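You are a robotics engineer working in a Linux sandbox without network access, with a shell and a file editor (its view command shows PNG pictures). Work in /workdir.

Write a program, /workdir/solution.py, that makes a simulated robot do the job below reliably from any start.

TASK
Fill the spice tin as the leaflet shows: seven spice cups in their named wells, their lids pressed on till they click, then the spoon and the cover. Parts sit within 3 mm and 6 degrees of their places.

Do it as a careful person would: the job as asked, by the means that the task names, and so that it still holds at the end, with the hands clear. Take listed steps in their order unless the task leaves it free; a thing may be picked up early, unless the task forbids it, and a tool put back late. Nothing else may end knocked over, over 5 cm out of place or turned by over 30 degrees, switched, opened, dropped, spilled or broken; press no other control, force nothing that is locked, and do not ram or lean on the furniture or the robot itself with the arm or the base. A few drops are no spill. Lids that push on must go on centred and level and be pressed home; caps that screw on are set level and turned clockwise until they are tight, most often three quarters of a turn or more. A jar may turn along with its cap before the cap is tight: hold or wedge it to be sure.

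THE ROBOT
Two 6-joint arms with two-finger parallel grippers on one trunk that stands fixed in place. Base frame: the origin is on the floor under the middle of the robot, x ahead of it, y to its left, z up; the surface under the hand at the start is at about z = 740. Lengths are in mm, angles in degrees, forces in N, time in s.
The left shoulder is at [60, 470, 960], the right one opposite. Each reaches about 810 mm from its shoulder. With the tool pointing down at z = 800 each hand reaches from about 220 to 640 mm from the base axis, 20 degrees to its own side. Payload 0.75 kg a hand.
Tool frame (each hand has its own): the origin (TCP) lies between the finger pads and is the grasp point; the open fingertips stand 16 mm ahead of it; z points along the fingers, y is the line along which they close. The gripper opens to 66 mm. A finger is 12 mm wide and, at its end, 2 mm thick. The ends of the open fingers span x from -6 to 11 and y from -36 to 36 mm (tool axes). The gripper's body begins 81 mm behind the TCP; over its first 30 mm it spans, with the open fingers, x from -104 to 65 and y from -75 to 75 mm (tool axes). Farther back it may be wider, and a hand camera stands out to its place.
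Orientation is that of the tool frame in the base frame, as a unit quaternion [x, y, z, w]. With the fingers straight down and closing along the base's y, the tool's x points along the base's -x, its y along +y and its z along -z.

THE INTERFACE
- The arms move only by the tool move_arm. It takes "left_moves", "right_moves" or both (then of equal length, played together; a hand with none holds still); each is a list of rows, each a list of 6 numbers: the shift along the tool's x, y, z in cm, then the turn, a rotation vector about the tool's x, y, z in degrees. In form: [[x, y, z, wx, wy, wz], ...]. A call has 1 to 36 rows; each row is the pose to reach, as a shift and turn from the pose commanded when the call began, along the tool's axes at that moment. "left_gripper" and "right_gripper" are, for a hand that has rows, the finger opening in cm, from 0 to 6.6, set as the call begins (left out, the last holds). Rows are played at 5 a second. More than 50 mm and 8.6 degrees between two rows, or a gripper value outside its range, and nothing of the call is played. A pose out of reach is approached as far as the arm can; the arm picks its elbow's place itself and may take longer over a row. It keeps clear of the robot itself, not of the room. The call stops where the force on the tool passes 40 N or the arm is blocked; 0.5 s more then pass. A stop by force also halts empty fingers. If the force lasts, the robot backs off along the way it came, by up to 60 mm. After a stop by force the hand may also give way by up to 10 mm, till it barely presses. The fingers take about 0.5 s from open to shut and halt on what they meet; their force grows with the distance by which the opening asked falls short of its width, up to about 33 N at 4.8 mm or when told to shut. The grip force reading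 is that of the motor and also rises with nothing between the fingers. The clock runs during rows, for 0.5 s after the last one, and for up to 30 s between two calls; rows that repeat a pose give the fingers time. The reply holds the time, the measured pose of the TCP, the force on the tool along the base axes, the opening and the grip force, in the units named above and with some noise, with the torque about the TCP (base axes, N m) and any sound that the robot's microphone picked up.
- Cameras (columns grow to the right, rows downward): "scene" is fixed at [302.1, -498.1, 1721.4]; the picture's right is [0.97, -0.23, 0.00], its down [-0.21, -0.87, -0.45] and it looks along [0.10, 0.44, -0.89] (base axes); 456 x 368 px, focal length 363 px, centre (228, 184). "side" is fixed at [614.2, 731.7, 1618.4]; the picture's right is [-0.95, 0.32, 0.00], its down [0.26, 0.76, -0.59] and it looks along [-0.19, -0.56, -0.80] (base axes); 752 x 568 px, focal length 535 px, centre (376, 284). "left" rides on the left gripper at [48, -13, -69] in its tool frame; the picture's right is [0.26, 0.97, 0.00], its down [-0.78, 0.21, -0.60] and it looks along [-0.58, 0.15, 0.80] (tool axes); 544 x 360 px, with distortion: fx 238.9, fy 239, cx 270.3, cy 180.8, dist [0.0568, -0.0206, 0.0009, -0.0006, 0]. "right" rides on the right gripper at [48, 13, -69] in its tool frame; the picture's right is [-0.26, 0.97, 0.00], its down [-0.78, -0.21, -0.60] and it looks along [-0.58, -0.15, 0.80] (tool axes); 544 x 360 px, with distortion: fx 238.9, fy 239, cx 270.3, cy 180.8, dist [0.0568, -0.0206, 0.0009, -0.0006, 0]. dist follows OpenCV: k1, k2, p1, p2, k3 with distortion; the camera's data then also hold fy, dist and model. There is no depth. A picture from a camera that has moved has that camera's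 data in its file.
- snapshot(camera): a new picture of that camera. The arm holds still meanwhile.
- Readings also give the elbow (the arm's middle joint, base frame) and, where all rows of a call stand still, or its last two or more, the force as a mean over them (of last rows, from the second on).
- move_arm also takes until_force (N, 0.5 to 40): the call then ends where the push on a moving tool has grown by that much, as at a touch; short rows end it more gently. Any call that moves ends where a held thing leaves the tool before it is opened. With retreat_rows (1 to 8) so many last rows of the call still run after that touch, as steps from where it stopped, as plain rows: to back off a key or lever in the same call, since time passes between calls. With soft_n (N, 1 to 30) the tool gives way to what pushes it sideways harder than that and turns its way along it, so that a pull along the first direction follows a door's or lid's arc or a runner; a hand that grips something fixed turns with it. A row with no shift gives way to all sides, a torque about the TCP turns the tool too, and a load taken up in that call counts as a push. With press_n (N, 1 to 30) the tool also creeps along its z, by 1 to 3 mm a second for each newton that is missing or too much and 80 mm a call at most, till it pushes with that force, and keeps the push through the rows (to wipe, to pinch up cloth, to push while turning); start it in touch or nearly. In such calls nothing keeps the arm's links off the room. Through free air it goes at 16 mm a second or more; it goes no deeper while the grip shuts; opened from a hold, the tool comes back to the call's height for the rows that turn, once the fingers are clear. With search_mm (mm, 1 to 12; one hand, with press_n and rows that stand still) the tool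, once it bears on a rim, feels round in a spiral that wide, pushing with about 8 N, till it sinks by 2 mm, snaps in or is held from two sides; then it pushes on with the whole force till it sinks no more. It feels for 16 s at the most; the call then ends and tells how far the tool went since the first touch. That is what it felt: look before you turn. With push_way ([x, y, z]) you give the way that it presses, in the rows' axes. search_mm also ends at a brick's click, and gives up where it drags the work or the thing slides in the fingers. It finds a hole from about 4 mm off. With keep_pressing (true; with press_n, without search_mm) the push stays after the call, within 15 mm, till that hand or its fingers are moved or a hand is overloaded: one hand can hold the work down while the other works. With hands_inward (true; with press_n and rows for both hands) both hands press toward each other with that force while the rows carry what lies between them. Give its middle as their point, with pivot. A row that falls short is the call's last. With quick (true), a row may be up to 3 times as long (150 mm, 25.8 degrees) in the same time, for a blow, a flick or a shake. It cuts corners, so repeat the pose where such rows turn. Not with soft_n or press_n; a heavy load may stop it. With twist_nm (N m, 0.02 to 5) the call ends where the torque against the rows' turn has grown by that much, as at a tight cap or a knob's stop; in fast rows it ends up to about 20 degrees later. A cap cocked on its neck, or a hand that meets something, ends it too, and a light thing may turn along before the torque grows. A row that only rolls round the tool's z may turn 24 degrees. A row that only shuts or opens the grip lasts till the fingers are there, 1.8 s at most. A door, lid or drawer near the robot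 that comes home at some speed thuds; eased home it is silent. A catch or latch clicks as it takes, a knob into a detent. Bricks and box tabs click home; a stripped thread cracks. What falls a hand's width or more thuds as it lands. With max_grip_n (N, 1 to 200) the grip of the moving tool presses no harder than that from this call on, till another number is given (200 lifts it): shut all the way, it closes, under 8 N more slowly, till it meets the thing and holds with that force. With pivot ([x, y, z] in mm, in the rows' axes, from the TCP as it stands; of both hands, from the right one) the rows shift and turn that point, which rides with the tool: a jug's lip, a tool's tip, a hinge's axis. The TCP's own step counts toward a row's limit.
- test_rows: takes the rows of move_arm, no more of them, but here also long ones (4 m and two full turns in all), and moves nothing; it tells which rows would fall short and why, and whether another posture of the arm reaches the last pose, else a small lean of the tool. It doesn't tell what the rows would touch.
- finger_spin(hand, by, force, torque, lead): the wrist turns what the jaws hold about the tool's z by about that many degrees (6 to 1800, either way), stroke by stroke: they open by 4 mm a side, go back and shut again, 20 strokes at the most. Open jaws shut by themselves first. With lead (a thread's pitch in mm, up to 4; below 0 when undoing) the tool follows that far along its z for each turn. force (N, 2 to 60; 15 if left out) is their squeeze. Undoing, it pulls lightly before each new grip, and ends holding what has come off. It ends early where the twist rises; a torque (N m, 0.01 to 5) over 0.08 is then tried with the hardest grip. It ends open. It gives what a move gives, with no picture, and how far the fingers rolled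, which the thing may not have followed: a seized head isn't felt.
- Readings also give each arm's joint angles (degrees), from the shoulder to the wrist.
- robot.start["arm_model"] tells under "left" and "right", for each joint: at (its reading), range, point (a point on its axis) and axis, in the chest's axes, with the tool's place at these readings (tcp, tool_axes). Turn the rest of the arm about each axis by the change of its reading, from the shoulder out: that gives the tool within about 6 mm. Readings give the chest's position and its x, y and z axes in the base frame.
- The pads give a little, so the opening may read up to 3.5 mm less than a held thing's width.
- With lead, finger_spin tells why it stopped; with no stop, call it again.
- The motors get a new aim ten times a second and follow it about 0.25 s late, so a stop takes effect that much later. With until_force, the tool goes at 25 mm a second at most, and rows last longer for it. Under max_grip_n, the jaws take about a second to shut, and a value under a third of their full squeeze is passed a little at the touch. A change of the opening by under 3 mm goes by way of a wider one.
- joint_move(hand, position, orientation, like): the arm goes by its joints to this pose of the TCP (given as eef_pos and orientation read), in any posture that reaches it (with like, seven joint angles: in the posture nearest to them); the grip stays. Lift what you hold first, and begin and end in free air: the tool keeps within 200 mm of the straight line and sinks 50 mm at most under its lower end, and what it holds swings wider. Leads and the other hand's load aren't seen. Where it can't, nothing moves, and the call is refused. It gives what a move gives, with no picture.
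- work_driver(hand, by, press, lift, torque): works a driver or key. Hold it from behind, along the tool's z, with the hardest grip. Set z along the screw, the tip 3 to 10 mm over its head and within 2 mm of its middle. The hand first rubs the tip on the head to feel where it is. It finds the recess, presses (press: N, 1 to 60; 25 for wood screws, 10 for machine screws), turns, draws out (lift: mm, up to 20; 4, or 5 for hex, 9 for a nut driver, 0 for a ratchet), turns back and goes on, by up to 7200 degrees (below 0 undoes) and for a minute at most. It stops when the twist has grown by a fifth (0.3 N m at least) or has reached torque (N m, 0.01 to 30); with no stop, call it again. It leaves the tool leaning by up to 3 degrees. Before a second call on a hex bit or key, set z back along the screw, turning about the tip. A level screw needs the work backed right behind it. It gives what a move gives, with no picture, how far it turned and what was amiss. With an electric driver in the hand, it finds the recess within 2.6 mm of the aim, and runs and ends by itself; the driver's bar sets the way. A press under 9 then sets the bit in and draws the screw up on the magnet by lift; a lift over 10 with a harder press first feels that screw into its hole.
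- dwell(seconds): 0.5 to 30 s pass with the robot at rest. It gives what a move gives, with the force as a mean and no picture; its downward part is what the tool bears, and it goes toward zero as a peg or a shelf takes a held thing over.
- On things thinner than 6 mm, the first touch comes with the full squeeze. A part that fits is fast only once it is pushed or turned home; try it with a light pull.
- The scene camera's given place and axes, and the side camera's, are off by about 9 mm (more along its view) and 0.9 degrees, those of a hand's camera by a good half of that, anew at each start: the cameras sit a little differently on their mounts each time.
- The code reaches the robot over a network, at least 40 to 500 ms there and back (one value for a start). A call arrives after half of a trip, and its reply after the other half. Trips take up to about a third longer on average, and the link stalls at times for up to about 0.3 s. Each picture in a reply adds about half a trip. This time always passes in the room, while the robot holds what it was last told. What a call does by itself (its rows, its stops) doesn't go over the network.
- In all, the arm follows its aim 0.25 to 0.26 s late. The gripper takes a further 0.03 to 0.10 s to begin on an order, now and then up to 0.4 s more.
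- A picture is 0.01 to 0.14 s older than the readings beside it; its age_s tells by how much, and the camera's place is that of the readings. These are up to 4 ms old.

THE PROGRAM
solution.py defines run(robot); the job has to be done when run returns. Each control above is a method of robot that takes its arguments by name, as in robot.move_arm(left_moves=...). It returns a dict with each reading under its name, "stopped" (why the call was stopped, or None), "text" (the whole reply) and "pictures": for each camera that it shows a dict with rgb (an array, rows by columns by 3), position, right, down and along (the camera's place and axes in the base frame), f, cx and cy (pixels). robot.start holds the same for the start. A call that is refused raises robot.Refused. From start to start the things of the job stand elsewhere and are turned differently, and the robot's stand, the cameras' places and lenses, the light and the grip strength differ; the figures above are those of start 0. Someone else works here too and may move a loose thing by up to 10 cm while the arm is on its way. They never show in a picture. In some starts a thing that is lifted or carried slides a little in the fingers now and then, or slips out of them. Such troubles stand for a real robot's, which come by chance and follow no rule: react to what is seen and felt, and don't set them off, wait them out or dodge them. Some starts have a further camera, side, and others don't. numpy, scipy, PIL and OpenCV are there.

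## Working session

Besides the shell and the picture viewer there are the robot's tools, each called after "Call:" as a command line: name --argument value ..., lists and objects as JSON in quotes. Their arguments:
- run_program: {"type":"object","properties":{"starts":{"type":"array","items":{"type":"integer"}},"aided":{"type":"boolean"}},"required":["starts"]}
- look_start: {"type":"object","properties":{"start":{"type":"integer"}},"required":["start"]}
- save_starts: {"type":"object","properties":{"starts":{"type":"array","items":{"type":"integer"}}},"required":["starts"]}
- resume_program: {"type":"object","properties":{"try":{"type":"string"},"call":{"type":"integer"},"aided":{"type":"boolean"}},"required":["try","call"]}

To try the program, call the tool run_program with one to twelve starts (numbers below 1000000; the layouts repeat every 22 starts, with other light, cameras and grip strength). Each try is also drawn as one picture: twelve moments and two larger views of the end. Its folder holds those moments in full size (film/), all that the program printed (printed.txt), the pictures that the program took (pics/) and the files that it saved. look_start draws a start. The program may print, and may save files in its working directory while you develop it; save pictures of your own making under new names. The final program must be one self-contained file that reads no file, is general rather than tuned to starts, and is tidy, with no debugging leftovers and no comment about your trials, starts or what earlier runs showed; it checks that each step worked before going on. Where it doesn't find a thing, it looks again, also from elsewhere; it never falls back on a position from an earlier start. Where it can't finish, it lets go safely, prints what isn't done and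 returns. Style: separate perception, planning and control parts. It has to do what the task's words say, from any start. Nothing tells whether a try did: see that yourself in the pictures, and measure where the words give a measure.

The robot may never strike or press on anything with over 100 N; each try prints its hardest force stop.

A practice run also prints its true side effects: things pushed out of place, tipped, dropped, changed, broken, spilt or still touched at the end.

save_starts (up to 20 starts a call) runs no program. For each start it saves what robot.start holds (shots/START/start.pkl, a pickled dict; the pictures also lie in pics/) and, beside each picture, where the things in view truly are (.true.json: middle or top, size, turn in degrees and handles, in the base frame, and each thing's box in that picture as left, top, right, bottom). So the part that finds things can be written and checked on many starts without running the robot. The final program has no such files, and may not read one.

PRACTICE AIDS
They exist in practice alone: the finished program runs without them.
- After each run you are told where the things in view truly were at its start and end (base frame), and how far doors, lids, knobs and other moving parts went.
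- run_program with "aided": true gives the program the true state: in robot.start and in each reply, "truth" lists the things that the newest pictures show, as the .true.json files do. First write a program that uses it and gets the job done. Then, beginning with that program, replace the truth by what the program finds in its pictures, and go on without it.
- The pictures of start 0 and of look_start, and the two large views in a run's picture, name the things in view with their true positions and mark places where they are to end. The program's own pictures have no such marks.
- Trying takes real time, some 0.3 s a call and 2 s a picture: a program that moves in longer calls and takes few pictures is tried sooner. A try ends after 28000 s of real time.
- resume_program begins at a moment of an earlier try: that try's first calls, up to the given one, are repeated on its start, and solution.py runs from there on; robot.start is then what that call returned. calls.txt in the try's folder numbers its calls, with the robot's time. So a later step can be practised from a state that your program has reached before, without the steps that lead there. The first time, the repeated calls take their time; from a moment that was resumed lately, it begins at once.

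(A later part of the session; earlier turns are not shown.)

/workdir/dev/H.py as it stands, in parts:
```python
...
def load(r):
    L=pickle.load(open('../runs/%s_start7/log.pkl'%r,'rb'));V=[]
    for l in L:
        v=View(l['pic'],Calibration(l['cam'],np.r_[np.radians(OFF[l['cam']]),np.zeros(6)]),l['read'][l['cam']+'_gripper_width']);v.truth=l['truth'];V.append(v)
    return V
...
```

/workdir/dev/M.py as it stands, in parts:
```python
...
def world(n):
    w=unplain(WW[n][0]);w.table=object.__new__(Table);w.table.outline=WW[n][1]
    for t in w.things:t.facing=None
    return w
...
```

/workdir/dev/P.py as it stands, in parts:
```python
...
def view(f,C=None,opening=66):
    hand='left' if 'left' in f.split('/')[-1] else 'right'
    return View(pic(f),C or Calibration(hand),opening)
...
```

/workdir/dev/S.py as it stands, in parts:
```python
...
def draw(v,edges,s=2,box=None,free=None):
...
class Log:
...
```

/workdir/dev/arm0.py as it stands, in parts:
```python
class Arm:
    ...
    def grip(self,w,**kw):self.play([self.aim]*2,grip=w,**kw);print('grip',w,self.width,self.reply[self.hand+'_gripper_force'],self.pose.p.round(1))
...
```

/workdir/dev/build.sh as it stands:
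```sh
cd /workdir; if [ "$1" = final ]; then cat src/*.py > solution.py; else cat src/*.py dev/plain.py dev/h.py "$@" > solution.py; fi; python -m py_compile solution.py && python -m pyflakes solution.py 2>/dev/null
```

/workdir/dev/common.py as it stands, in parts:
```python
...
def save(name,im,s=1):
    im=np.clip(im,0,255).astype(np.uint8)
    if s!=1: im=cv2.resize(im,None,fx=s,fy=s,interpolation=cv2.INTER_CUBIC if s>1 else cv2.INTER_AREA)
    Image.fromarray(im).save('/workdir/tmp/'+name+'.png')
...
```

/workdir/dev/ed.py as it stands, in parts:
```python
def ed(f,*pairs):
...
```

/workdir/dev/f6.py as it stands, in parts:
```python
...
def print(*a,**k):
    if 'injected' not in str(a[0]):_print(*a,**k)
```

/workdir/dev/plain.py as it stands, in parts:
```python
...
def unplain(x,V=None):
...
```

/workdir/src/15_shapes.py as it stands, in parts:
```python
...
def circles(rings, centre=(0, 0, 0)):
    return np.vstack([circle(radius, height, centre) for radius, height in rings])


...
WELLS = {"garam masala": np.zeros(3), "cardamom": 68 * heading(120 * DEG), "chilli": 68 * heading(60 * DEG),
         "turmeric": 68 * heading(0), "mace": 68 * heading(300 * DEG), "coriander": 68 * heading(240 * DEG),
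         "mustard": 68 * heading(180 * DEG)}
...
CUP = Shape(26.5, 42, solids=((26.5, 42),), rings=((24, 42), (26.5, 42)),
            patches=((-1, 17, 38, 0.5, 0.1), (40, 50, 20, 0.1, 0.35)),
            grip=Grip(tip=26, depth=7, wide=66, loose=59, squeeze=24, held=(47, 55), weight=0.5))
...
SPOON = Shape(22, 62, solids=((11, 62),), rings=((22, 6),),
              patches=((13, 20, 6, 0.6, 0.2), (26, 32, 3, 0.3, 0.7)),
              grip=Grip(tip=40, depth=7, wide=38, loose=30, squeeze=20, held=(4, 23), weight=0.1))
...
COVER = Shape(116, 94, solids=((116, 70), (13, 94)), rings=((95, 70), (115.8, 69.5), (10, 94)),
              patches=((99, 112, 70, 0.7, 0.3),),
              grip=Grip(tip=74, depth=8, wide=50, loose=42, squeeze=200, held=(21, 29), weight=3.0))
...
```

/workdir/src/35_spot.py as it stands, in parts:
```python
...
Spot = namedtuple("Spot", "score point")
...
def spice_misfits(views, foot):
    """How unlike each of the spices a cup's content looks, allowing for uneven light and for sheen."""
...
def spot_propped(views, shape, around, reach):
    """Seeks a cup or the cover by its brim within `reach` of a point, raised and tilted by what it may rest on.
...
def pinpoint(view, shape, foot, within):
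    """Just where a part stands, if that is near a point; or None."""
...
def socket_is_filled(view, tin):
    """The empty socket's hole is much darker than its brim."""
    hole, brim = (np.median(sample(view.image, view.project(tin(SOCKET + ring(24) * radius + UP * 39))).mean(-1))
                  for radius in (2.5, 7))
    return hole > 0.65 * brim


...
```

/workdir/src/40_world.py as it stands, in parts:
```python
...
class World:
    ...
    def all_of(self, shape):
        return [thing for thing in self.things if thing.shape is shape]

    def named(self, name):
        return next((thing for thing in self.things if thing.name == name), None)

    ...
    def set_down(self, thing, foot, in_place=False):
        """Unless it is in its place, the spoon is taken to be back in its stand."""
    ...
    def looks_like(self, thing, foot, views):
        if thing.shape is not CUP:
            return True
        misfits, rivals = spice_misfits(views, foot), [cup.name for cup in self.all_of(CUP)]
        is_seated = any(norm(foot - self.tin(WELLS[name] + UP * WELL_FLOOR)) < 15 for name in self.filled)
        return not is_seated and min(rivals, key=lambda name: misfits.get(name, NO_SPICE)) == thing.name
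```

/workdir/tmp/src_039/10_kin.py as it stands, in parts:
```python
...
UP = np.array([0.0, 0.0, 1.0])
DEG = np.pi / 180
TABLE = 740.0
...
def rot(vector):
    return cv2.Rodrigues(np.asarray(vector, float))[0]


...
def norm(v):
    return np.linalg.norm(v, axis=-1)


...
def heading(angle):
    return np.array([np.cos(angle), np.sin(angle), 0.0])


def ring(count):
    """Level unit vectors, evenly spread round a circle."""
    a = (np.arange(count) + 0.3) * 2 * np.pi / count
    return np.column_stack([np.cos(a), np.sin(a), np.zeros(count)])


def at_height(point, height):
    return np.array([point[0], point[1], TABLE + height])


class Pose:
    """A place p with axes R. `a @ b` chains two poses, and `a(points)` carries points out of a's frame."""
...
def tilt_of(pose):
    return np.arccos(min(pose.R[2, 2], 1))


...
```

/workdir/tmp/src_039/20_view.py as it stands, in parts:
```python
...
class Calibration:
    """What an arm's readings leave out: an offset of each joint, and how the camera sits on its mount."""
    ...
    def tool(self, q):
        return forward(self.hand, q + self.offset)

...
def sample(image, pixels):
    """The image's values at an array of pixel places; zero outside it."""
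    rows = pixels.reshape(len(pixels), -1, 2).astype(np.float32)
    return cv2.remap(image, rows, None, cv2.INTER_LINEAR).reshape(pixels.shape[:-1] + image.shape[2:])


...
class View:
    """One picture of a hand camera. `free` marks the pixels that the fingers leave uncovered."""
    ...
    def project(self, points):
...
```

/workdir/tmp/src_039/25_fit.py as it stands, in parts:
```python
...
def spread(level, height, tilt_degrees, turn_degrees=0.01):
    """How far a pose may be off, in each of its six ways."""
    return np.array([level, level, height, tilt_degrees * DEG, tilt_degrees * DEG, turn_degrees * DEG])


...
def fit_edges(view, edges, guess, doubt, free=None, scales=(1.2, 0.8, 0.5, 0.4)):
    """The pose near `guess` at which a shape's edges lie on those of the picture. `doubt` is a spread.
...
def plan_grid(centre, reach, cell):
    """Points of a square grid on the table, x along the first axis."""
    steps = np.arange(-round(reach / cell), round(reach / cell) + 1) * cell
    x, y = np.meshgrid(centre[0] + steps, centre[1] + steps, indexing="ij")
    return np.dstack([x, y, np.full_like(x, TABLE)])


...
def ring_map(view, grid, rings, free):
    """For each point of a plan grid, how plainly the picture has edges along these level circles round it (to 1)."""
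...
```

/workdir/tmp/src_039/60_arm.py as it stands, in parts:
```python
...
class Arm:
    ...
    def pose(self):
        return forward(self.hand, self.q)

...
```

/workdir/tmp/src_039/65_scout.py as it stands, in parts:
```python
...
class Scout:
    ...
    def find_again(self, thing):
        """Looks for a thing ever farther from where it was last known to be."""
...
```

```bash
cd /workdir/dev; cat > t75.py <<'E'
from P import *
D=pickle.load(open('/workdir/tmp/drops040.pkl','rb'));H={};Ls={}
for p in (0,1):H.update(pickle.load(open('/workdir/tmp/hyp%d.pkl'%p,'rb')))
top=UP*42;E=circles(CUP.rings)-top
for k,(run,name,w,idx,c3,t) in enumerate(D):
    if run not in Ls:Ls={run:Log(run)}
    L=Ls[run];w=unplain(w);V=[L.view(i) for i in idx[:3]];kept=[]
    for h in sorted(H[k],key=lambda h:-h[4]*h[5]):
        P=Pose(h[2],h[3]);low=P(ring(24)*26.5-top)[:,2].min()-TABLE
        if not(-6<low<55) or h[5]<.3:continue
        if any(norm(P(-top)-w.tin(WELLS[n]+UP*4))<15 for n in w.filled):continue
        if all(norm(P.p-o[0].p)>12 for o in kept):kept.append((P,h))
    s='%d %s d%.0f z%.0f t%d:'%(k,name[:4],norm((c3-w.tin.p)[:2]),c3[2]-761,t['tilt'])
    for P,h in kept:
        m=spice_misfits(V,P.p-top);b=min(m,key=m.get);true=norm(P(-top/2)-c3)<9
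        if true or m[name]<m[b]+.06:
            F=[fit_edges(v,E,P,spread(2,2,2),scales=(1.5,1,.6,.4)) for v in V]
            s+=' [%s%.2f t%.0f m%.2f/%.2f %s]'%('*'*true.item(),h[4],tilt_of(P)/DEG,m[name],m[b],','.join('%.0f'%(f.support*100) for f in F if f.seen>.5))
    print(s[:260])
E
python t75.py
```

```text
0 gara d23 z18 t0: [*1.00 t1 m0.03/0.03 100] [0.76 t24 m0.05/0.05 75] [0.72 t10 m0.04/0.04 73] [0.68 t21 m0.17/0.12 29,69] [0.67 t12 m0.11/0.11 65] [0.65 t17 m0.17/0.17 65]
1 card d139 z11 t39: [0.64 t24 m0.08/0.08 64,35,17] [0.64 t27 m0.08/0.08 64,41,11] [0.53 t29 m0.23/0.23 26,56,23] [0.51 t1 m0.18/0.18 20,31,49]
2 chil d68 z4 t0: [*0.96 t2 m0.06/0.06 96,99] [0.81 t25 m0.07/0.07 80,28] [0.72 t11 m0.07/0.07 47,72] [0.68 t24 m0.08/0.08 31,67] [0.53 t23 m0.12/0.12 35,52]
3 turm d21 z46 t0: [*1.00 t24 m0.05/0.05 43,100,51] [0.75 t12 m0.06/0.06 31,29,76] [0.61 t24 m0.06/0.06 39,27,64] [0.51 t4 m0.05/0.05 44,49,44]
4 mace d69 z12 t25: [1.00 t24 m0.05/0.05 100,32] [0.73 t13 m0.08/0.08 32,73,37] [0.65 t19 m0.04/0.04 43,65,29] [0.56 t1 m0.07/0.07 56,39]
5 cori d188 z6 t90: [0.80 t11 m0.10/0.10 81,24,42]
6 gara d69 z4 t0: [*1.00 t20 m0.04/0.04 63,100,52] [0.79 t11 m0.05/0.05 49,77,41] [0.79 t25 m0.04/0.04 79,31,60] [0.60 t22 m0.17/0.15 60,24] [0.56 t21 m0.19/0.16 36,60] [0.52 t9 m0.06/0.06 27,52]
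7 card d69 z14 t72:
8 chil d70 z15 t66: [0.65 t24 m0.28/0.28 35,65,32] [0.51 t1 m0.09/0.09 39,29,51] [0.51 t10 m0.16/0.16 56,48,35]
9 turm d212 z0 t180: [0.59 t3 m0.13/0.13 59,34,37] [0.57 t6 m0.19/0.19 40,56,43]
10 must d73 z46 t0: [*1.00 t1 m0.04/0.04 100,91,100] [0.76 t9 m0.03/0.03 71,36,76]
11 gara d164 z6 t90: [0.73 t11 m0.22/0.22 76,23] [0.65 t18 m0.10/0.10 21,64,28] [0.59 t28 m0.20/0.20 57,33] [0.56 t23 m0.11/0.11 30,51,28] [0.55 t2 m0.10/0.10 52,32,25]
12 turm d1 z12 t89: [0.73 t24 m0.10/0.10 29,29,69] [0.68 t1 m0.08/0.08 32,68,37]
13 mace d67 z4 t0: [*1.00 t22 m0.06/0.06 51,100,51] [0.83 t16 m0.06/0.06 51,83,46] [0.72 t26 m0.12/0.12 72,39,33] [0.65 t21 m0.07/0.07 40,64,28] [0.51 t1 m0.14/0.14 28,51,38]
14 must d127 z21 t34: [*0.83 t34 m0.10/0.10 96,81,73] [0.60 t28 m0.09/0.09 47,60,41] [0.55 t22 m0.21/0.21 56,24,36]
15 must d144 z9 t74: [0.59 t27 m0.20/0.19 40,57] [0.56 t24 m0.11/0.11 38,57] [0.55 t24 m0.23/0.23 27,52] [0.52 t25 m0.25/0.25 20,53] [0.51 t23 m0.16/0.16 20,52,29] [0.51 t24 m0.23/0.23 32,51]
16 chil d42 z46 t0: [*1.00 t1 m0.07/0.07 99,99,100] [0.80 t24 m0.22/0.19 49,56,80] [0.73 t21 m0.07/0.07 43,64,73] [0.73 t9 m0.08/0.08 69,61,44] [0.69 t20 m0.06/0.06 71,41,43] [0.67 t12 m0.08/0.08 69,36,39] [0.67 t27 m0.06/0.06 36,64,48] [0.61 t11 m0.13/0.13 61
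17 mace d161 z6 t90:
18 cori d60 z18 t0: [*1.00 t0 m0.04/0.04 98,100,100] [0.76 t7 m0.04/0.04 32,37,76] [0.76 t11 m0.05/0.05 39,40,77] [0.61 t12 m0.14/0.14 41,35,60]
19 must d73 z15 t41:
20 must d224 z6 t90:
21 gara d68 z13 t29: [*0.97 t28 m0.04/0.04 97,100,100] [0.67 t12 m0.06/0.06 69,51,36] [0.65 t24 m0.17/0.12 35,65] [0.61 t13 m0.05/0.05 41,63] [0.61 t8 m0.31/0.26 42,25,60] [0.61 t26 m0.08/0.08 61,43,56] [0.59 t1 m0.05/0.05 59,65,48] [0.51 t13 m0.05/0.05 45,51]
22 mace d70 z15 t41: [0.63 t2 m0.09/0.09 35,64] [0.61 t24 m0.31/0.30 50,60,44] [*0.56 t13 m0.26/0.26 51,53,29]
23 cori d134 z11 t51:
24 must d185 z6 t90: [0.64 t23 m0.15/0.15 44,64,25] [0.55 t10 m0.12/0.12 35,24,55]
25 turm d45 z46 t0: [*0.99 t4 m0.06/0.06 92,99] [0.68 t10 m0.18/0.18 43,68] [0.60 t18 m0.09/0.09 47,59]
26 cori d59 z18 t0: [*1.00 t1 m0.04/0.04 95,100,99] [0.81 t11 m0.04/0.04 41,44,81] [0.76 t10 m0.05/0.05 36,77,40] [0.72 t22 m0.24/0.20 72,40,31]
27 must d72 z15 t39: [0.85 t21 m0.03/0.03 39,47,85] [0.73 t21 m0.03/0.03 73,28,43]
28 chil d69 z4 t0: [*1.00 t29 m0.03/0.03 100,48,52] [0.87 t25 m0.04/0.04 87,58,47] [0.81 t6 m0.03/0.03 40,81,72]
29 cori d68 z4 t0: [*0.99 t1 m0.04/0.04 96,99] [0.77 t26 m0.05/0.05 77,40] [0.75 t6 m0.04/0.04 36,73] [0.71 t26 m0.03/0.03 37,68]
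30 must d181 z6 t90:
31 card d68 z13 t27:
32 chil d72 z15 t68:
33 turm d184 z6 t90: [0.53 t1 m0.13/0.13 53,24,28]
34 cori d72 z15 t43:
```

```bash
cd /workdir/dev; cat ed.py; python - <<'E'
from ed import ed
ed('35',('def spot_propped(','def pinpoint('),'''def spot_propped(views, shape, around, reach):
    """Seeks a cup or the cover by its brim within `reach` of a point, raised and tilted by what it may rest on.

    Gives the feet that those found would have if they hung upright from where they are gripped, the surest first.
    """
    def is_sound(fit):
        lowest = fit.pose(ring(24) * shape.radius - top)[:, 2].min() - TABLE
        return fit.support > least and fit.seen > 0.3 and tilt_of(fit.pose) < 3.5 * step and -8 < lowest < 55

    def rated(pose):
        fits = [fit_edges(view, edges, pose, spread(2, 2, 2), scales=(1.5, 1, 0.6, 0.4)) for view in views]
        foot = pose(middle - top) - middle
        return Spot(sum(fit.support * fit.seen for fit in fits) / (sum(fit.seen for fit in fits) + 0.02),
                    foot if foot[2] > TABLE + 4 else at_height(foot, 0))

    cell, step, least, count = (3.0, 7 * DEG, 0.55, 30) if shape is COVER else (1.1, 12 * DEG, 0.78, 300)
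    top, middle = UP * shape.rings[0][1], UP * (shape.grip.tip + shape.grip.depth)
    edges, brim, guesses = circles(shape.rings) - top, [(radius, 0) for radius, _ in shape.rings[:2]], []
    plane = plan_grid((0, 0), reach + shape.radius + 9, cell) - UP * TABLE
    for view, tilt, rise in itertools.product(views, np.vstack([0 * UP, ring(6), ring(12) * 2]), range(-8, 57, 8)):
        grid = Pose(at_height(around, rise) + top, rot(tilt * step))(plane)
        scores = ring_map(view, grid, brim, view.free) * (norm(plane) < reach)
        peaks = (scores > 0.15) & (scores == maximum_filter(scores, 20))
        guesses += [(score, view, Pose(point, rot(tilt * step))) for score, point in zip(scores[peaks], grid[peaks])]
    found = [fit_edges(view, edges, guess, spread(10, 10, step / DEG), scales=(cell, cell, 2, 1.2, 0.8, 0.5, 0.4))
             for _, view, guess in sorted(guesses, key=lambda guess: -guess[0])[:count]]
    spots = sorted((rated(fit.pose) for fit in found if is_sound(fit)), key=lambda s: -s.score)
    return [s.point for s in spots if s.score > least]


''')
ed('70','''        if shape is SPOON:
            seated = socket_is_filled(view, tin)
''','''        if shape is SPOON:
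            seated = in_sight = socket_is_filled(view, tin)
''',('            seated = fit.support > 0.55 and norm(fit.pose.p - foot)','        return seated'),'''            in_sight = fit.support > 0.55
            seated = in_sight and norm(fit.pose.p - foot) < 4 and tilt_of(fit.pose) * shape.radius < 2.5
            foot = fit.pose.p if in_sight else at_height(foot, 0)
        if not seated:
            self.world.set_down(thing, foot)
        if not in_sight:
            self.scout.find_again(thing)
''')
E
grep -n "def check" -A 24 ../src/70_job.py; grep -n "def pinpoint" -B3 -A8 ../src/35_spot.py
cat > t76.py <<'E'
from P import *
cv2.setNumThreads(1)
D=pickle.load(open('/workdir/tmp/drops040.pkl','rb'));Ls={}
for k,(run,name,w,idx,c3,t) in enumerate(D):
    if run not in Ls:Ls={run:Log(run)}
    L=Ls[run];w=unplain(w);V=[L.view(i) for i in idx[:3]];th=w.named(name)
    f=next((f for f in spot_propped(V,CUP,th.foot,120) if w.looks_like(th,f,V)),None)
    print(k,'z%.0f t%d'%(c3[2]-761,t['tilt']),'-' if f is None else 'miss%.0f z%.0f'%(norm((f-c3)[:2]),f[2]-740),end=' | ')
E
cat > t69.py <<'E'
from P import *
cv2.setNumThreads(1)
D=pickle.load(open('/workdir/tmp/cov.pkl','rb'));rng=np.random.default_rng(0);reach=int(sys.argv[1]);off=float(sys.argv[2]);n=ok=0
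for name,i,hand,err,p,op,t in D:
    p=dict(p);p['rgb']=cv2.imdecode(np.frombuffer(p['rgb'],np.uint8),1);v=View(p,Calibration(hand,err),op);c=np.array(t['centre'])-[0,8*('200' in name),0]
    if op<40 or (t['tilt']<2 and i%3) or i>165:continue
    sight=(sample(v.free,v.project(c+ring(40)*105+UP*23))>.9).mean()
    g=at_height(c,0)+heading(rng.uniform(0,7))*rng.uniform(0,off)
    if sight<.35:g=at_height(v.tool.p,0)
    f=spot_propped([v],COVER,g,reach);good=bool(f) and norm(f[0]+UP*47-c)<7+35*np.sin(t['tilt']*DEG)
    n+=sight>=.35;ok+=bool(good) and sight>=.35
    if not good and (f or sight>=.35):print(name[9:],i,'t',t['tilt'],'s%.2f'%sight,f and ('WRONG',(f[0]+UP*47-c).round()),end='; ')
print('\n',ok,n)
E
python t76.py > ../tmp/a.txt & timeout 560 python t69.py 30 15 > ../tmp/b.txt; wait; cat ../tmp/a.txt; echo; cut -c1-2500 ../tmp/b.txt
```

```text
def ed(f,*pairs):
    import glob
    p=glob.glob('/workdir/src/'+f+'*')[0];s=open(p).read()
    for a,b in zip(pairs[::2],pairs[1::2]):
        if isinstance(a,tuple):
            i=s.index(a[0]);j=s.index(a[1],i+len(a[0])) if a[1] else len(s);s=s[:i]+b+s[j:]
        else:
            assert s.count(a)==1,(s.count(a),a);s=s.replace(a,b)
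    open(p,'w').write(s)
258:    def check(self, thing, place):
259-        """Looks whether a thing that was let go sits in its place. If not, it is to be fetched again."""
260-        view, shape = self.arm.look(), thing.shape
261-        tin = self.world.tin if shape is COVER else self.look_at_tin(view, view.free)
262-        foot = tin(place.foot)
263-        if shape is LID:
264-            return True      # its click has told that it is home
265-        if shape is SPOON:
266-            seated = in_sight = socket_is_filled(view, tin)
267-        else:
268-            fit = fit_part(view, shape, foot, 8, rises=(0, 5, 10), doubt=spread(3, 3, 3))
269-            in_sight = fit.support > 0.55
270-            seated = in_sight and norm(fit.pose.p - foot) < 4 and tilt_of(fit.pose) * shape.radius < 2.5
271-            foot = fit.pose.p if in_sight else at_height(foot, 0)
272-        if not seated:
273-            self.world.set_down(thing, foot)
274-        if not in_sight:
275-            self.scout.find_again(thing)
276-        return seated
277-
278-    def holds(self):
279-        low, high = self.hold.thing.shape.grip.held
280-        return low - 2 < self.arm.opening < high + 2
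281-
282-    def set_aside(self):
141-    return [s.point for s in spots if s.score > least]
142-
143-
144:def pinpoint(view, shape, foot, within):
145-    """Just where a part stands, if that is near a point; or None."""
146-    fit = fit_part(view, shape._replace(rings=shape.rings + shape.faint_rings), foot, 40, doubt=spread(3, 1, 0.01))
147-    feet = [np.r_[fit.pose.p[:2], foot[2]]] if fit.support > 0.3 else []
148-    if fit.support < 0.7 and (shape is COVER or foot[2] > TABLE):
149-        feet = spot_propped([view], shape, foot, 30)[:1] + feet
150-    return next((found for found in feet if norm(found - foot) < within), None)
151-
152-
Still running in the background as job /tmp/bash_jobs.1000/8daa71677433 (pid 22153).
```

```bash
cd /workdir; cat tmp/a.txt; echo; cut -c1-2500 tmp/b.txt
```

```text
0 z18 t0 miss2 z21 | 1 z11 t39 - | 2 z4 t0 miss1 z4 | 3 z46 t0 miss0 z47 | 4 z12 t25 miss4 z13 | 5 z6 t90 - | 6 z4 t0 miss1 z5 | 7 z14 t72 - | 8 z15 t66 - | 9 z0 t180 - | 10 z46 t0 miss1 z47 | 11 z6 t90 - | 12 z12 t89 - | 13 z4 t0 miss1 z6 | 14 z21 t34 miss7 z20 | 15 z9 t74 - | 16 z46 t0 miss0 z47 | 17 z6 t90 - | 18 z18 t0 miss1 z19 | 19 z15 t41 - | 20 z6 t90 - | 21 z13 t29 miss6 z13 | 22 z15 t41 - | 23 z11 t51 miss66 z4 | 24 z6 t90 - | 25 z46 t0 miss1 z47 | 26 z18 t0 miss0 z19 | 27 z15 t39 miss8 z13 | 28 z4 t0 miss1 z5 | 29 z4 t0 miss1 z4 | 30 z6 t90 - | 31 z13 t27 - | 32 z15 t68 - | 33 z6 t90 - | 34 z15 t43 - | 
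19 119 t 16 s0.35 []; 200 163 t 13 s0.35 []; 
 180 182
```

```bash
cd /workdir/dev; cat > t77.py <<'E'
from P import *
D=pickle.load(open('/workdir/tmp/drops040.pkl','rb'));ims=[]
for k in (23,31):
    run,name,w,idx,c3,t=D[k];L=Log(run);w=unplain(w);V=[L.view(i) for i in idx[:3]];th=w.named(name)
    F=spot_propped(V,CUP,th.foot,120);print(run,name,w.filled,[c.name for c in w.all_of(CUP)],(c3-th.foot).round());K=[]
    for f in F:
        if all(norm(f-o)>15 for o in K):
            K.append(f);m=spice_misfits(V,f);b=min(m,key=m.get);print('  ',(f-c3).round(),b,'%.2f %.2f'%(m[b],m[name]),w.looks_like(th,f,V))
    ims+=[draw(v,np.zeros((0,3)),2,(c3,100)) for v in V]
Image.fromarray(np.vstack([np.hstack(ims[:3]),np.hstack(ims[3:])])).save('/workdir/tmp/d23.png')
E
python t77.py
```

```text
040_start20 coriander ['garam masala', 'cardamom', 'chilli', 'turmeric', 'mace'] ['mustard', 'poppy seed', 'black salt', 'coriander'] [14. 74. 32.]
   [ 17. -64. -28.] mace 0.04 0.36 True
   [ -35. -168.  -26.] garam masala 0.06 0.22 False
   [ 77. -92. -27.] cardamom 0.05 0.35 False
   [  81. -159.  -26.] chilli 0.05 0.67 False
040_start8 cardamom ['garam masala'] ['turmeric', 'chilli', 'poppy seed', 'mace', 'mustard', 'black salt', 'coriander', 'cardamom'] [-0.  0. 34.]
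```

View /workdir/tmp/d23.png

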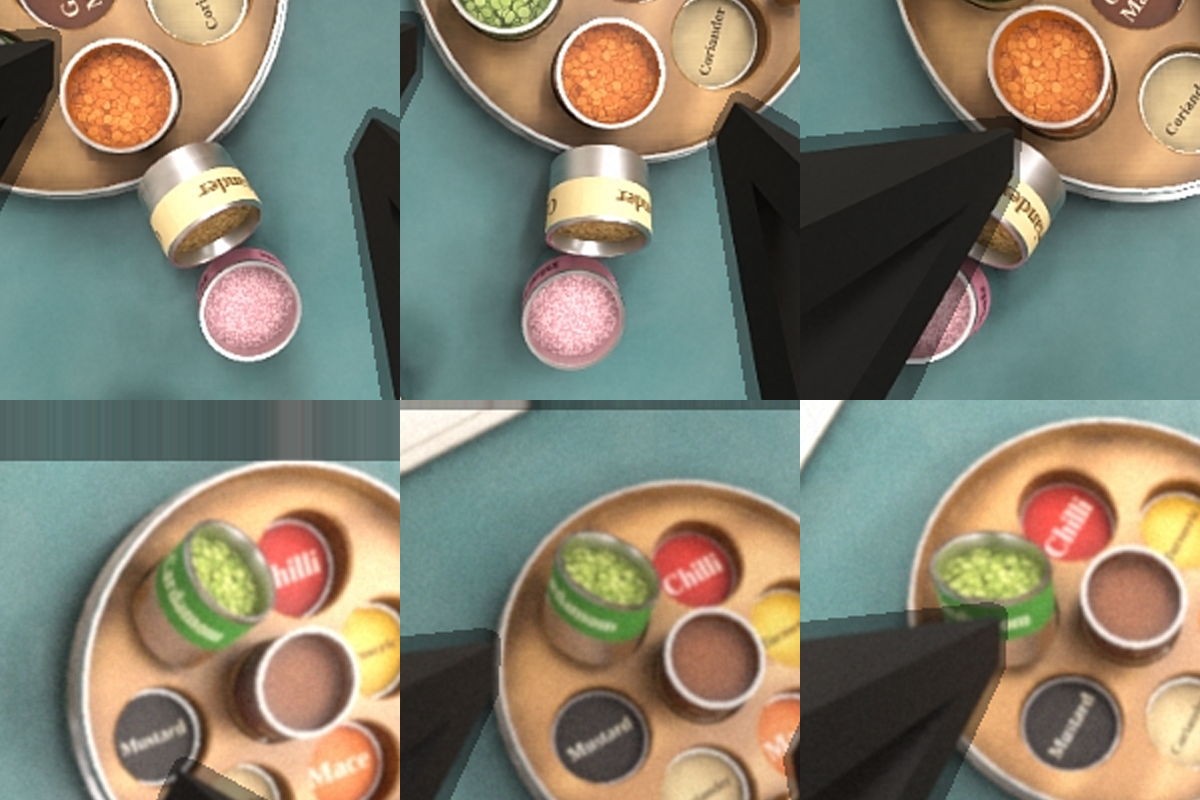

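```bash
cd /workdir; cat dev/f4.py dev/f5.py; sh dev/build.sh dev/f6.py; python dev/lint.py; awk 'length>120{print FILENAME": "FNR}' src/*.py
```

```text
# first carries every cup to the end of the reach and slides it beyond; ends after the cups
SENT=set();RNG=np.random.default_rng()
watch(Job,'draw_in',True)
_d=Planner.drawing_in
def drawing_in(s,c):
    t=_d(s,c)
    if t.cost<np.inf:say('draw c%.0f r%.0f short%.0f'%(t.cost,norm((c.foot-shoulder(t.hand))[:2]),norm((t.start([3,0,9])-c.foot)[:2])),inverse(t.hand,t.start)/DEG)
    return t
Planner.drawing_in=drawing_in
_bring=Job.bring
def send(j,t):
    w=j.world;f0=t.foot;r=(752,758,762,765,768,760,764)[len(SENT)];SENT.add(t.name)
    for a in RNG.permutation(np.arange(-14,12,2)):
        far=at_height(shoulder('left')+r*heading(a*DEG),0);near=far-40*heading(a*DEG)
        if min(w.room_at(far,t),w.room_at(near,t))<45 or w.table.from_edge(far)<40 or far[1]<w.leaflet[2]+42:continue
        t.foot=far;turn=_d(Planner(w),t);t.foot=f0
        leg=Planner(w).direct(t,Place(near,0,False),hands=['left'])
        if turn.cost<np.inf and leg.cost<np.inf and j.close_in(t,leg):
            j.hold=Hold(t,leg,j.grasp(t,leg));j.arm.load=.5;w.take_up(t);j.put();a=j.arm
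            f=pinpoint(j.scout.look_from('left',aloft(turn.end)),CUP,near,20);say('## SEND',r,far)
            j.pinch(FAR_CUP,turn.end.shifted(f-near));a.line(turn.start,step=4,learn=False);j.let_go(FAR_CUP.grip);t.foot=far;return
def bring(j,t,p):
    if t.shape is not CUP:j.world.undone=lambda:[];raise Impasse('test over')
    try:send(j,t)
    except Setback as x:print('send:',x);j.troubled=True
    try:_bring(j,t,p)
    except Impasse as x:print(x);j.world.filled=type('L',(list,),dict(append=lambda s,n,bad=t.name:n==bad or list.append(s,n)))(j.world.filled)
Job.bring=bring
# drops the cover so that it overlaps the tin, several times; then lets it go unseated once
RNG=np.random.default_rng();DROPS=[RNG.uniform(0,6),RNG.uniform(24,42),'off',RNG.uniform(45,80)]
watch(globals(),'spot_propped_cover')
_put=Job.put
def put(j):
    h=j.hold;t=h.thing;a=j.arm
    if t.shape is COVER and h.leg.place.in_tin and DROPS:
        d=DROPS.pop(0);say('## DROP',d);P=Planner(j.world)
        if d=='off':
            a.follow(P.carry_path(a.hand,a.pose,h.tool_at(P.foot_of(h.leg.place)),a.opening,h.corners()));g=j.take_aim().shifted(heading(RNG.uniform(0,7))*RNG.uniform(5,9))
            a.settle(g.shifted(UP*20),1,h.part.p);a.lower(g.shifted(UP*13));j.world.set_down(t,np.r_[(a.pose@h.part).p[:2],754],True);j.hold=None;j.let_go(COVER.grip);return
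        f=j.world.tin.p+heading(bearing(t.foot-j.world.tin.p)+RNG.uniform(-.15,.15))*(232-d)
        e=min((Hold(t,h.leg._replace(put_head=hd),h.part).tool_at(f) for hd in (h.leg.pick_head,h.leg.put_head)),key=lambda e:not reachable(a.hand,e.shifted(UP*90))).shifted(UP*90)
        a.line(Pose(np.r_[a.pose.p[:2],e.p[2]],a.pose.R));a.line(e)
        a.set_fingers(a.opening+6);a.line(a.pose.shifted(UP*10));a.set_fingers(0,20);a.in_step=False;raise Setback('injected slip')
    return _put(j)
Job.put=put
_persist=Job.persist
def persist(j,s,n):return _persist(j,s,n*2 if j.world.has_spoon else n)
Job.persist=persist
long/trailing 2006 181
long/trailing 2015 144
long/trailing 2017 209
long/trailing 2023 133
long/trailing 2038 156
long/trailing 2039 138
long/trailing 2040 121
long/trailing 2061 136
long/trailing 2072 129
long/trailing 2073 136
long/trailing 2075 175
long/trailing 2083 127
unused ['time']
undefined ['setback', 'trouble']
2092 lines
```

Call:
run_program --starts '[0,3,6,11,13,16,20]' --aided true

```text
start 0: the program ran to its end; ended at 1259 s after 590 calls; force stops 0; side effects: none; picture: runs/041_start0/film.png
truly, at the start (base frame, mm): spice tin middle [560.0, 84.0, 760.0], turned -90.0 degrees; garam masala cup middle [573.0, 494.0, 761.0], turned 113.0 degrees; turmeric cup middle [476.0, 548.0, 761.0], turned -6.0 degrees; chilli cup middle [351.0, 309.0, 761.0], turned 8.0 degrees; cardamom cup middle [754.0, 382.0, 761.0], turned -99.0 degrees; mustard cup middle [422.0, 469.0, 761.0], turned -3.0 degrees; coriander cup middle [608.0, 280.0, 761.0], turned -20.0 degrees; mace cup middle [513.0, 387.0, 761.0], turned 93.0 degrees; spice spoon middle [438.0, -70.0, 774.0], turned -90.0 degrees; tin cover middle [550.0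, -210.0, 787.0], turned -90.0 degrees; cup lid middle [354.0, 202.0, 751.0], turned 163.0 degrees; cup lid middle [331.0, 451.0, 751.0], turned -104.0 degrees; cup lid middle [363.0, 28.0, 751.0], turned -63.0 degrees; cup lid middle [365.0, -68.0, 751.0], turned -81.0 degrees; cup lid middle [351.0, -223.0, 751.0], turned -105.0 degrees; cup lid middle [304.0, -372.0, 751.0], turned 114.0 degrees
truly, at the end (base frame, mm): spice tin middle [568.0, 73.0, 760.0], turned -93.0 degrees; garam masala cup middle [569.0, 73.0, 765.0], turned 93.0 degrees; turmeric cup middle [565.0, 5.0, 765.0], turned -9.0 degrees; chilli cup middle [626.0, 36.0, 765.0], turned 48.0 degrees; cardamom cup middle [630.0, 104.0, 765.0], turned -83.0 degrees; mustard cup middle [570.0, 145.0, 807.0], turned 106.0 degrees; coriander cup middle [572.0, 141.0, 765.0], turned -54.0 degrees; mace cup middle [507.0, 43.0, 765.0], turned 113.0 degrees; spice spoon middle [438.0, -70.0, 774.0], turned -90.0 degrees; tin cover middle [550.0, -210.0, 787.0], turned -90.0 degrees; cup lid middle [354.0, 202.0, 751.0], turned 163.0 degrees; cup lid middle [331.0, 451.0, 751.0], turned -104.0 degrees; cup lid middle [363.0, 28.0, 751.0], turned -63.0 degrees; cup lid middle [365.0, -68.0, 751.0], turned -81.0 degrees; cup lid middle [351.0, -223.0, 751.0], turned -105.0 degrees; cup lid middle [304.0, -372.0, 751.0], turned 114.0 degrees
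Setback: the fingers got no proper hold.
the coriander cup is not to be found
Setback: the mustard cup did not arrive over its place.
Setback: the mustard cup does not go in.
Setback: the mustard cup is not where it was.
the mustard cup is not to be found
Giving up: test over.
The tin is filled and covered.

start 3: the program ran to its end; ended at 1619 s after 673 calls; force stops 0; side effects: none; picture: runs/041_start3/film.png
truly, at the start (base frame, mm): spice tin middle [432.0, 56.0, 760.0], turned -96.0 degrees; garam masala cup middle [411.0, 367.0, 761.0], turned 149.0 degrees; turmeric cup middle [525.0, 517.0, 761.0], turned -149.0 degrees; chilli cup middle [285.0, 265.0, 761.0], turned 150.0 degrees; cardamom cup middle [239.0, 384.0, 761.0], turned 103.0 degrees; mustard cup middle [323.0, 394.0, 761.0], turned 22.0 degrees; coriander cup middle [517.0, 402.0, 761.0], turned -82.0 degrees; mace cup middle [403.0, 501.0, 761.0], turned 156.0 degrees; spice spoon middle [335.0, -152.0, 774.0], turned -90.0 degrees; tin cover middle [485.0, -269.0, 787.0], turned -93.0 degrees; cup lid middle [249.0, 141.0, 751.0], turned -30.0 degrees; cup lid middle [251.0, 49.0, 751.0], turned -68.0 degrees; cup lid middle [242.0, -51.0, 751.0], turned -86.0 degrees; cup lid middle [263.0, -146.0, 751.0], turned -88.0 degrees; cup lid middle [259.0, -268.0, 751.0], turned 157.0 degrees; cup lid middle [246.0, -423.0, 751.0], turned 5.0 degrees
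truly, at the end (base frame, mm): spice tin middle [443.0, 43.0, 760.0], turned -96.0 degrees; garam masala cup middle [451.0, 112.0, 775.0], turned -178.0 degrees; turmeric cup middle [435.0, -24.0, 765.0], turned 151.0 degrees; chilli cup middle [497.0, 4.0, 765.0], turned -77.0 degrees; cardamom cup middle [504.0, 71.0, 773.0], turned -141.0 degrees; mustard cup middle [442.0, 43.0, 765.0], turned -79.0 degrees; coriander cup middle [387.0, 83.0, 765.0], turned -103.0 degrees; mace cup middle [381.0, 15.0, 765.0], turned 124.0 degrees; spice spoon middle [335.0, -152.0, 774.0], turned -90.0 degrees; tin cover middle [485.0, -269.0, 787.0], turned -93.0 degrees; cup lid middle [249.0, 141.0, 751.0], turned -30.0 degrees; cup lid middle [251.0, 49.0, 751.0], turned -68.0 degrees; cup lid middle [242.0, -51.0, 751.0], turned -86.0 degrees; cup lid middle [263.0, -146.0, 751.0], turned -88.0 degrees; cup lid middle [259.0, -268.0, 751.0], turned 157.0 degrees; cup lid middle [246.0, -423.0, 751.0], turned 5.0 degrees
the garam masala cup is not to be found
the cardamom cup is not to be found
Setback: the mustard cup did not arrive over its place.
Setback: the mustard cup did not arrive over its place.
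Setback: the mustard cup did not arrive over its place.
the mustard cup is not to be found
Giving up: test over.
The tin is filled and covered.

start 6: the program ran to its end; ended at 991 s after 453 calls; force stops 0; side effects: none; picture: runs/041_start6/film.png
truly, at the start (base frame, mm): spice tin middle [470.0, 150.0, 760.0], turned -93.0 degrees; garam masala cup middle [538.0, 324.0, 761.0], turned -1.0 degrees; turmeric cup middle [354.0, 435.0, 761.0], turned -90.0 degrees; chilli cup middle [619.0, 453.0, 761.0], turned -129.0 degrees; cardamom cup middle [262.0, 320.0, 761.0], turned 90.0 degrees; mustard cup middle [414.0, 564.0, 761.0], turned 57.0 degrees; coriander cup middle [586.0, 578.0, 761.0], turned -39.0 degrees; mace cup middle [262.0, 429.0, 761.0], turned -124.0 degrees; spice spoon middle [347.0, -65.0, 774.0], turned -73.0 degrees; tin cover middle [548.0, -240.0, 787.0], turned 90.0 degrees; cup lid middle [292.0, 231.0, 751.0], turned -78.0 degrees; cup lid middle [370.0, -149.0, 751.0], turned 31.0 degrees; cup lid middle [247.0, -123.0, 751.0], turned 65.0 degrees; cup lid middle [300.0, -241.0, 751.0], turned -87.0 degrees; cup lid middle [325.0, -368.0, 751.0], turned 32.0 degrees; black salt cup middle [413.0, 340.0, 761.0], turned 0.0 degrees
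truly, at the end (base frame, mm): spice tin middle [470.0, 150.0, 760.0], turned -93.0 degrees; garam masala cup middle [469.0, 149.0, 765.0], turned -134.0 degrees; turmeric cup middle [466.0, 83.0, 765.0], turned -96.0 degrees; chilli cup middle [527.0, 113.0, 765.0], turned -179.0 degrees; cardamom cup middle [530.0, 180.0, 765.0], turned 134.0 degrees; mustard cup middle [474.0, 218.0, 765.0], turned 28.0 degrees; coriander cup middle [413.0, 186.0, 765.0], turned 122.0 degrees; mace cup middle [409.0, 120.0, 765.0], turned 133.0 degrees; spice spoon middle [347.0, -65.0, 774.0], turned -73.0 degrees; tin cover middle [548.0, -240.0, 787.0], turned 90.0 degrees; cup lid middle [292.0, 231.0, 751.0], turned -78.0 degrees; cup lid middle [246.0, 126.0, 751.0], turned -85.0 degrees; cup lid middle [251.0, 25.0, 751.0], turned -80.0 degrees; cup lid middle [370.0, -149.0, 751.0], turned 31.0 degrees; cup lid middle [247.0, -123.0, 751.0], turned 65.0 degrees; cup lid middle [300.0, -241.0, 751.0], turned -87.0 degrees
Setback: the chilli cup is not where it was.
Giving up: test over.
The tin is filled and covered.

start 11: the program ran to its end; ended at 1025 s after 427 calls; force stops 0; side effects: none; picture: runs/041_start11/film.png
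truly, at the start (base frame, mm): spice tin middle [480.0, 159.0, 760.0], turned 91.0 degrees; garam masala cup middle [445.0, 575.0, 761.0], turned -109.0 degrees; turmeric cup middle [662.0, 514.0, 761.0], turned -116.0 degrees; chilli cup middle [392.0, 456.0, 761.0], turned -142.0 degrees; cardamom cup middle [553.0, 555.0, 761.0], turned 91.0 degrees; mustard cup middle [553.0, 331.0, 761.0], turned 88.0 degrees; coriander cup middle [384.0, 340.0, 761.0], turned 54.0 degrees; mace cup middle [295.0, 440.0, 761.0], turned -165.0 degrees; spice spoon middle [460.0, -15.0, 774.0], turned -112.0 degrees; tin cover middle [511.0, -187.0, 787.0], turned 95.0 degrees; cup lid middle [316.0, 222.0, 751.0], turned 87.0 degrees; cup lid middle [305.0, 138.0, 751.0], turned -82.0 degrees; cup lid middle [315.0, 57.0, 751.0], turned -76.0 degrees; cup lid middle [300.0, -25.0, 751.0], turned -84.0 degrees; cup lid middle [330.0, -142.0, 751.0], turned -93.0 degrees; cup lid middle [331.0, -252.0, 751.0], turned 26.0 degrees
truly, at the end (base frame, mm): spice tin middle [480.0, 159.0, 760.0], turned 91.0 degrees; garam masala cup middle [481.0, 159.0, 765.0], turned -130.0 degrees; turmeric cup middle [479.0, 227.0, 774.0], turned 167.0 degrees; chilli cup middle [421.0, 192.0, 765.0], turned -120.0 degrees; cardamom cup middle [422.0, 124.0, 765.0], turned 19.0 degrees; mustard cup middle [481.0, 90.0, 765.0], turned 11.0 degrees; coriander cup middle [539.0, 126.0, 765.0], turned 148.0 degrees; mace cup middle [537.0, 194.0, 765.0], turned -173.0 degrees; spice spoon middle [460.0, -15.0, 774.0], turned -112.0 degrees; tin cover middle [511.0, -187.0, 787.0], turned 95.0 degrees; cup lid middle [316.0, 222.0, 751.0], turned 87.0 degrees; cup lid middle [305.0, 138.0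, 751.0], turned -82.0 degrees; cup lid middle [315.0, 57.0, 751.0], turned -76.0 degrees; cup lid middle [300.0, -25.0, 751.0], turned -84.0 degrees; cup lid middle [330.0, -142.0, 751.0], turned -93.0 degrees; cup lid middle [331.0, -252.0, 751.0], turned 26.0 degrees
the turmeric cup is not to be found
Giving up: test over.
The tin is filled and covered.

start 13: the program ran to its end; ended at 843 s after 386 calls; force stops 0; side effects: none; picture: runs/041_start13/film.png
truly, at the start (base frame, mm): spice tin middle [468.0, 90.0, 760.0], turned -88.0 degrees; garam masala cup middle [514.0, 273.0, 761.0], turned -44.0 degrees; turmeric cup middle [380.0, 600.0, 761.0], turned -73.0 degrees; chilli cup middle [289.0, 246.0, 761.0], turned 131.0 degrees; cardamom cup middle [523.0, 477.0, 761.0], turned 119.0 degrees; mustard cup middle [263.0, 490.0, 761.0], turned 57.0 degrees; coriander cup middle [388.0, 472.0, 761.0], turned -138.0 degrees; mace cup middle [330.0, 357.0, 761.0], turned 52.0 degrees; spice spoon middle [353.0, -72.0, 774.0], turned -92.0 degrees; tin cover middle [472.0, -241.0, 787.0], turned -83.0 degrees; cup lid middle [239.0, 352.0, 751.0], turned -133.0 degrees; cup lid middle [252.0, -249.0, 751.0], turned 51.0 degrees; cup lid middle [265.0, -4.0, 751.0], turned -63.0 degrees; cup lid middle [291.0, 143.0, 751.0], turned 147.0 degrees; cup lid middle [307.0, -433.0, 751.0], turned 175.0 degrees; cup lid middle [269.0, -120.0, 751.0], turned -65.0 degrees
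truly, at the end (base frame, mm): spice tin middle [468.0, 90.0, 760.0], turned -88.0 degrees; garam masala cup middle [469.0, 90.0, 765.0], turned -15.0 degrees; turmeric cup middle [470.0, 21.0, 765.0], turned -127.0 degrees; chilli cup middle [528.0, 58.0, 765.0], turned -157.0 degrees; cardamom cup middle [524.0, 126.0, 765.0], turned 93.0 degrees; mustard cup middle [466.0, 157.0, 765.0], turned 102.0 degrees; coriander cup middle [409.0, 121.0, 765.0], turned 51.0 degrees; mace cup middle [410.0, 53.0, 765.0], turned 70.0 degrees; spice spoon middle [353.0, -72.0, 774.0], turned -92.0 degrees; tin cover middle [472.0, -241.0, 787.0], turned -83.0 degrees; cup lid middle [239.0, 352.0, 751.0], turned -133.0 degrees; cup lid middle [252.0, -249.0, 751.0], turned 51.0 degrees; cup lid middle [265.0, -4.0, 751.0], turned -63.0 degrees; cup lid middle [291.0, 143.0, 751.0], turned 147.0 degrees; cup lid middle [307.0, -433.0, 751.0], turned 175.0 degrees; cup lid middle [269.0, -120.0, 751.0], turned -65.0 degrees
Giving up: test over.
The tin is filled and covered.

start 16: the program ran to its end; ended at 749 s after 360 calls; force stops 0; side effects: none; picture: runs/041_start16/film.png
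truly, at the start (base frame, mm): spice tin middle [504.0, 7.0, 760.0], turned -87.0 degrees; garam masala cup middle [381.0, 485.0, 761.0], turned 153.0 degrees; turmeric cup middle [576.0, 192.0, 761.0], turned 165.0 degrees; chilli cup middle [348.0, 403.0, 761.0], turned -8.0 degrees; cardamom cup middle [682.0, 356.0, 761.0], turned 168.0 degrees; mustard cup middle [508.0, 376.0, 761.0], turned -179.0 degrees; coriander cup middle [587.0, 436.0, 761.0], turned 5.0 degrees; mace cup middle [342.0, 261.0, 761.0], turned -5.0 degrees; spice spoon middle [432.0, -155.0, 774.0], turned -80.0 degrees; tin cover middle [500.0, -310.0, 787.0], turned -90.0 degrees; cup lid middle [326.0, 107.0, 751.0], turned -97.0 degrees; cup lid middle [294.0, 24.0, 751.0], turned 179.0 degrees; cup lid middle [299.0, -102.0, 751.0], turned 75.0 degrees; cup lid middle [292.0, -182.0, 751.0], turned -86.0 degrees; cup lid middle [296.0, -281.0, 751.0], turned 122.0 degrees; cup lid middle [298.0, -397.0, 751.0], turned -125.0 degrees
truly, at the end (base frame, mm): spice tin middle [504.0, 7.0, 760.0], turned -87.0 degrees; garam masala cup middle [505.0, 8.0, 765.0], turned 155.0 degrees; turmeric cup middle [509.0, -61.0, 765.0], turned 154.0 degrees; chilli cup middle [564.0, -23.0, 765.0], turned 8.0 degrees; cardamom cup middle [562.0, 44.0, 765.0], turned 129.0 degrees; mustard cup middle [501.0, 76.0, 765.0], turned 174.0 degrees; coriander cup middle [444.0, 38.0, 765.0], turned -35.0 degrees; mace cup middle [450.0, -34.0, 776.0], turned 25.0 degrees; spice spoon middle [432.0, -155.0, 774.0], turned -80.0 degrees; tin cover middle [500.0, -310.0, 787.0], turned -90.0 degrees; cup lid middle [326.0, 107.0, 751.0], turned -97.0 degrees; cup lid middle [294.0, 24.0, 751.0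], turned 179.0 degrees; cup lid middle [299.0, -102.0, 751.0], turned 75.0 degrees; cup lid middle [292.0, -182.0, 751.0], turned -86.0 degrees; cup lid middle [296.0, -281.0, 751.0], turned 122.0 degrees; cup lid middle [298.0, -397.0, 751.0], turned -125.0 degrees
Setback: the garam masala cup is not where it was.
the mace cup is not to be found
Giving up: test over.
The tin is filled and covered.

start 20: the program ran to its end; ended at 1477 s after 649 calls; force stops 0; side effects: none; picture: runs/041_start20/film.png
truly, at the start (base frame, mm): spice tin middle [486.0, -2.0, 760.0], turned -86.0 degrees; garam masala cup middle [447.0, 262.0, 761.0], turned 93.0 degrees; turmeric cup middle [543.0, 458.0, 761.0], turned -164.0 degrees; chilli cup middle [304.0, 107.0, 761.0], turned 130.0 degrees; cardamom cup middle [642.0, 304.0, 761.0], turned 171.0 degrees; mustard cup middle [472.0, 365.0, 761.0], turned 163.0 degrees; coriander cup middle [557.0, 371.0, 761.0], turned -160.0 degrees; mace cup middle [378.0, 393.0, 761.0], turned 179.0 degrees; spice spoon middle [374.0, -206.0, 774.0], turned -108.0 degrees; tin cover middle [533.0, -277.0, 787.0], turned -92.0 degrees; cup lid middle [303.0, 5.0, 751.0], turned -176.0 degrees; cup lid middle [306.0, 294.0, 751.0], turned -112.0 degrees; cup lid middle [303.0, -97.0, 751.0], turned -7.0 degrees; cup lid middle [295.0, -186.0, 751.0], turned 163.0 degrees; cup lid middle [299.0, -277.0, 751.0], turned -77.0 degrees; cup lid middle [360.0, -374.0, 751.0], turned 159.0 degrees
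truly, at the end (base frame, mm): spice tin middle [488.0, -2.0, 760.0], turned -85.0 degrees; garam masala cup middle [488.0, -3.0, 765.0], turned 115.0 degrees; turmeric cup middle [494.0, -70.0, 765.0], turned -166.0 degrees; chilli cup middle [483.0, 65.0, 775.0], turned 163.0 degrees; cardamom cup middle [544.0, 38.0, 765.0], turned 168.0 degrees; mustard cup middle [532.0, 152.0, 761.0], turned -162.0 degrees; coriander cup middle [427.0, 26.0, 765.0], turned 150.0 degrees; mace cup middle [433.0, -41.0, 765.0], turned 71.0 degrees; spice spoon middle [374.0, -206.0, 774.0], turned -108.0 degrees; tin cover middle [533.0, -277.0, 787.0], turned -92.0 degrees; cup lid middle [303.0, 5.0, 751.0], turned -176.0 degrees; cup lid middle [306.0, 294.0, 751.0], turned -112.0 degrees; cup lid middle [303.0, -97.0, 751.0], turned -7.0 degrees; cup lid middle [295.0, -186.0, 751.0], turned 163.0 degrees; cup lid middle [299.0, -277.0, 751.0], turned -77.0 degrees; cup lid middle [360.0, -374.0, 751.0], turned 159.0 degrees
Setback: the fingers got no proper hold.
the chilli cup is not to be found
Setback: the move stopped: stopped in row 12 (left hand): the held thing left the tool; the commanded pose is now the measured one.
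Setback: the fingers got no proper hold.
the mustard cup is not to be found
Giving up: test over.
The tin is filled and covered.
```

```bash
cd /workdir; cd dev; python t73.py 041
```

```text
0 gara c d1 z4 t0  | 0 card f d69 z13 t28 miss5 z14 | 0 chil f d67 z4 t0 miss1 z7 | 0 turm c d69 z4 t0  | 0 mace c d69 z4 t0  | 0 cori f d72 z15 t45 miss264 z0 F | 0 must f d206 z0 t180 miss3 z0 | 11 gara c d1 z4 t0  | 11 card c d67 z4 t0  | 11 chil f d76 z18 t0 miss1 z18 | 11 turm f d137 z11 t42 miss10 z0 | 11 mace f d152 z6 t90 miss1 z0 F | 11 cori c d68 z4 t0  | 11 must f d76 z46 t0 miss2 z46 | 13 gara f d74 z18 t0 miss1 z19 | 13 card c d67 z4 t0  | 13 chil c d68 z4 t0  | 13 turm c d69 z4 t0  | 13 mace c d69 z4 t0  | 13 cori f d164 z6 t90 miss1 z0 F | 13 must f d234 z5 t90 miss2 z0 F | 16 gara c d1 z4 t0  | 16 card c d69 z4 t0  | 16 chil c d68 z4 t0  | 16 turm f d28 z46 t0 miss1 z47 | 16 mace f d68 z15 t66 miss5 z0 | 16 cori f d75 z18 t0 miss1 z20 | 16 must c d69 z4 t0  | 20 gara f d1 z4 t0  | 20 card f d165 z6 t90 miss1 z0 F | 20 chil f d67 z13 t92 miss117 z0 | 20 turm c d68 z4 t0  | 20 mace f d133 z11 t50 miss12 z0 F | 20 mace f d195 z0 t0 miss1 z0 | 20 cori f d140 z11 t38 miss10 z0 | 20 must f d160 z0 t180  | 3 gara f d60 z15 t63 miss193 z0 F | 3 card f d69 z14 t70 miss1 z0 | 3 chil f d26 z18 t0 miss2 z19 | 3 turm c d67 z4 t0  | 3 mace f d70 z46 t0 miss1 z47 | 3 cori f d139 z11 t40 miss4 z0 | 3 must f d67 z46 t0 miss0 z48 | 6 gara f d182 z6 t90 miss1 z0 F | 6 card f d59 z18 t0 miss1 z18 | 6 chil f d77 z46 t0 miss0 z47 | 6 turm c d67 z4 t0  | 6 mace f d143 z6 t18 miss16 z0 F | 6 cori f d164 z6 t90 miss1 z0 F | 6 must c d68 z4 t0  | 
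```

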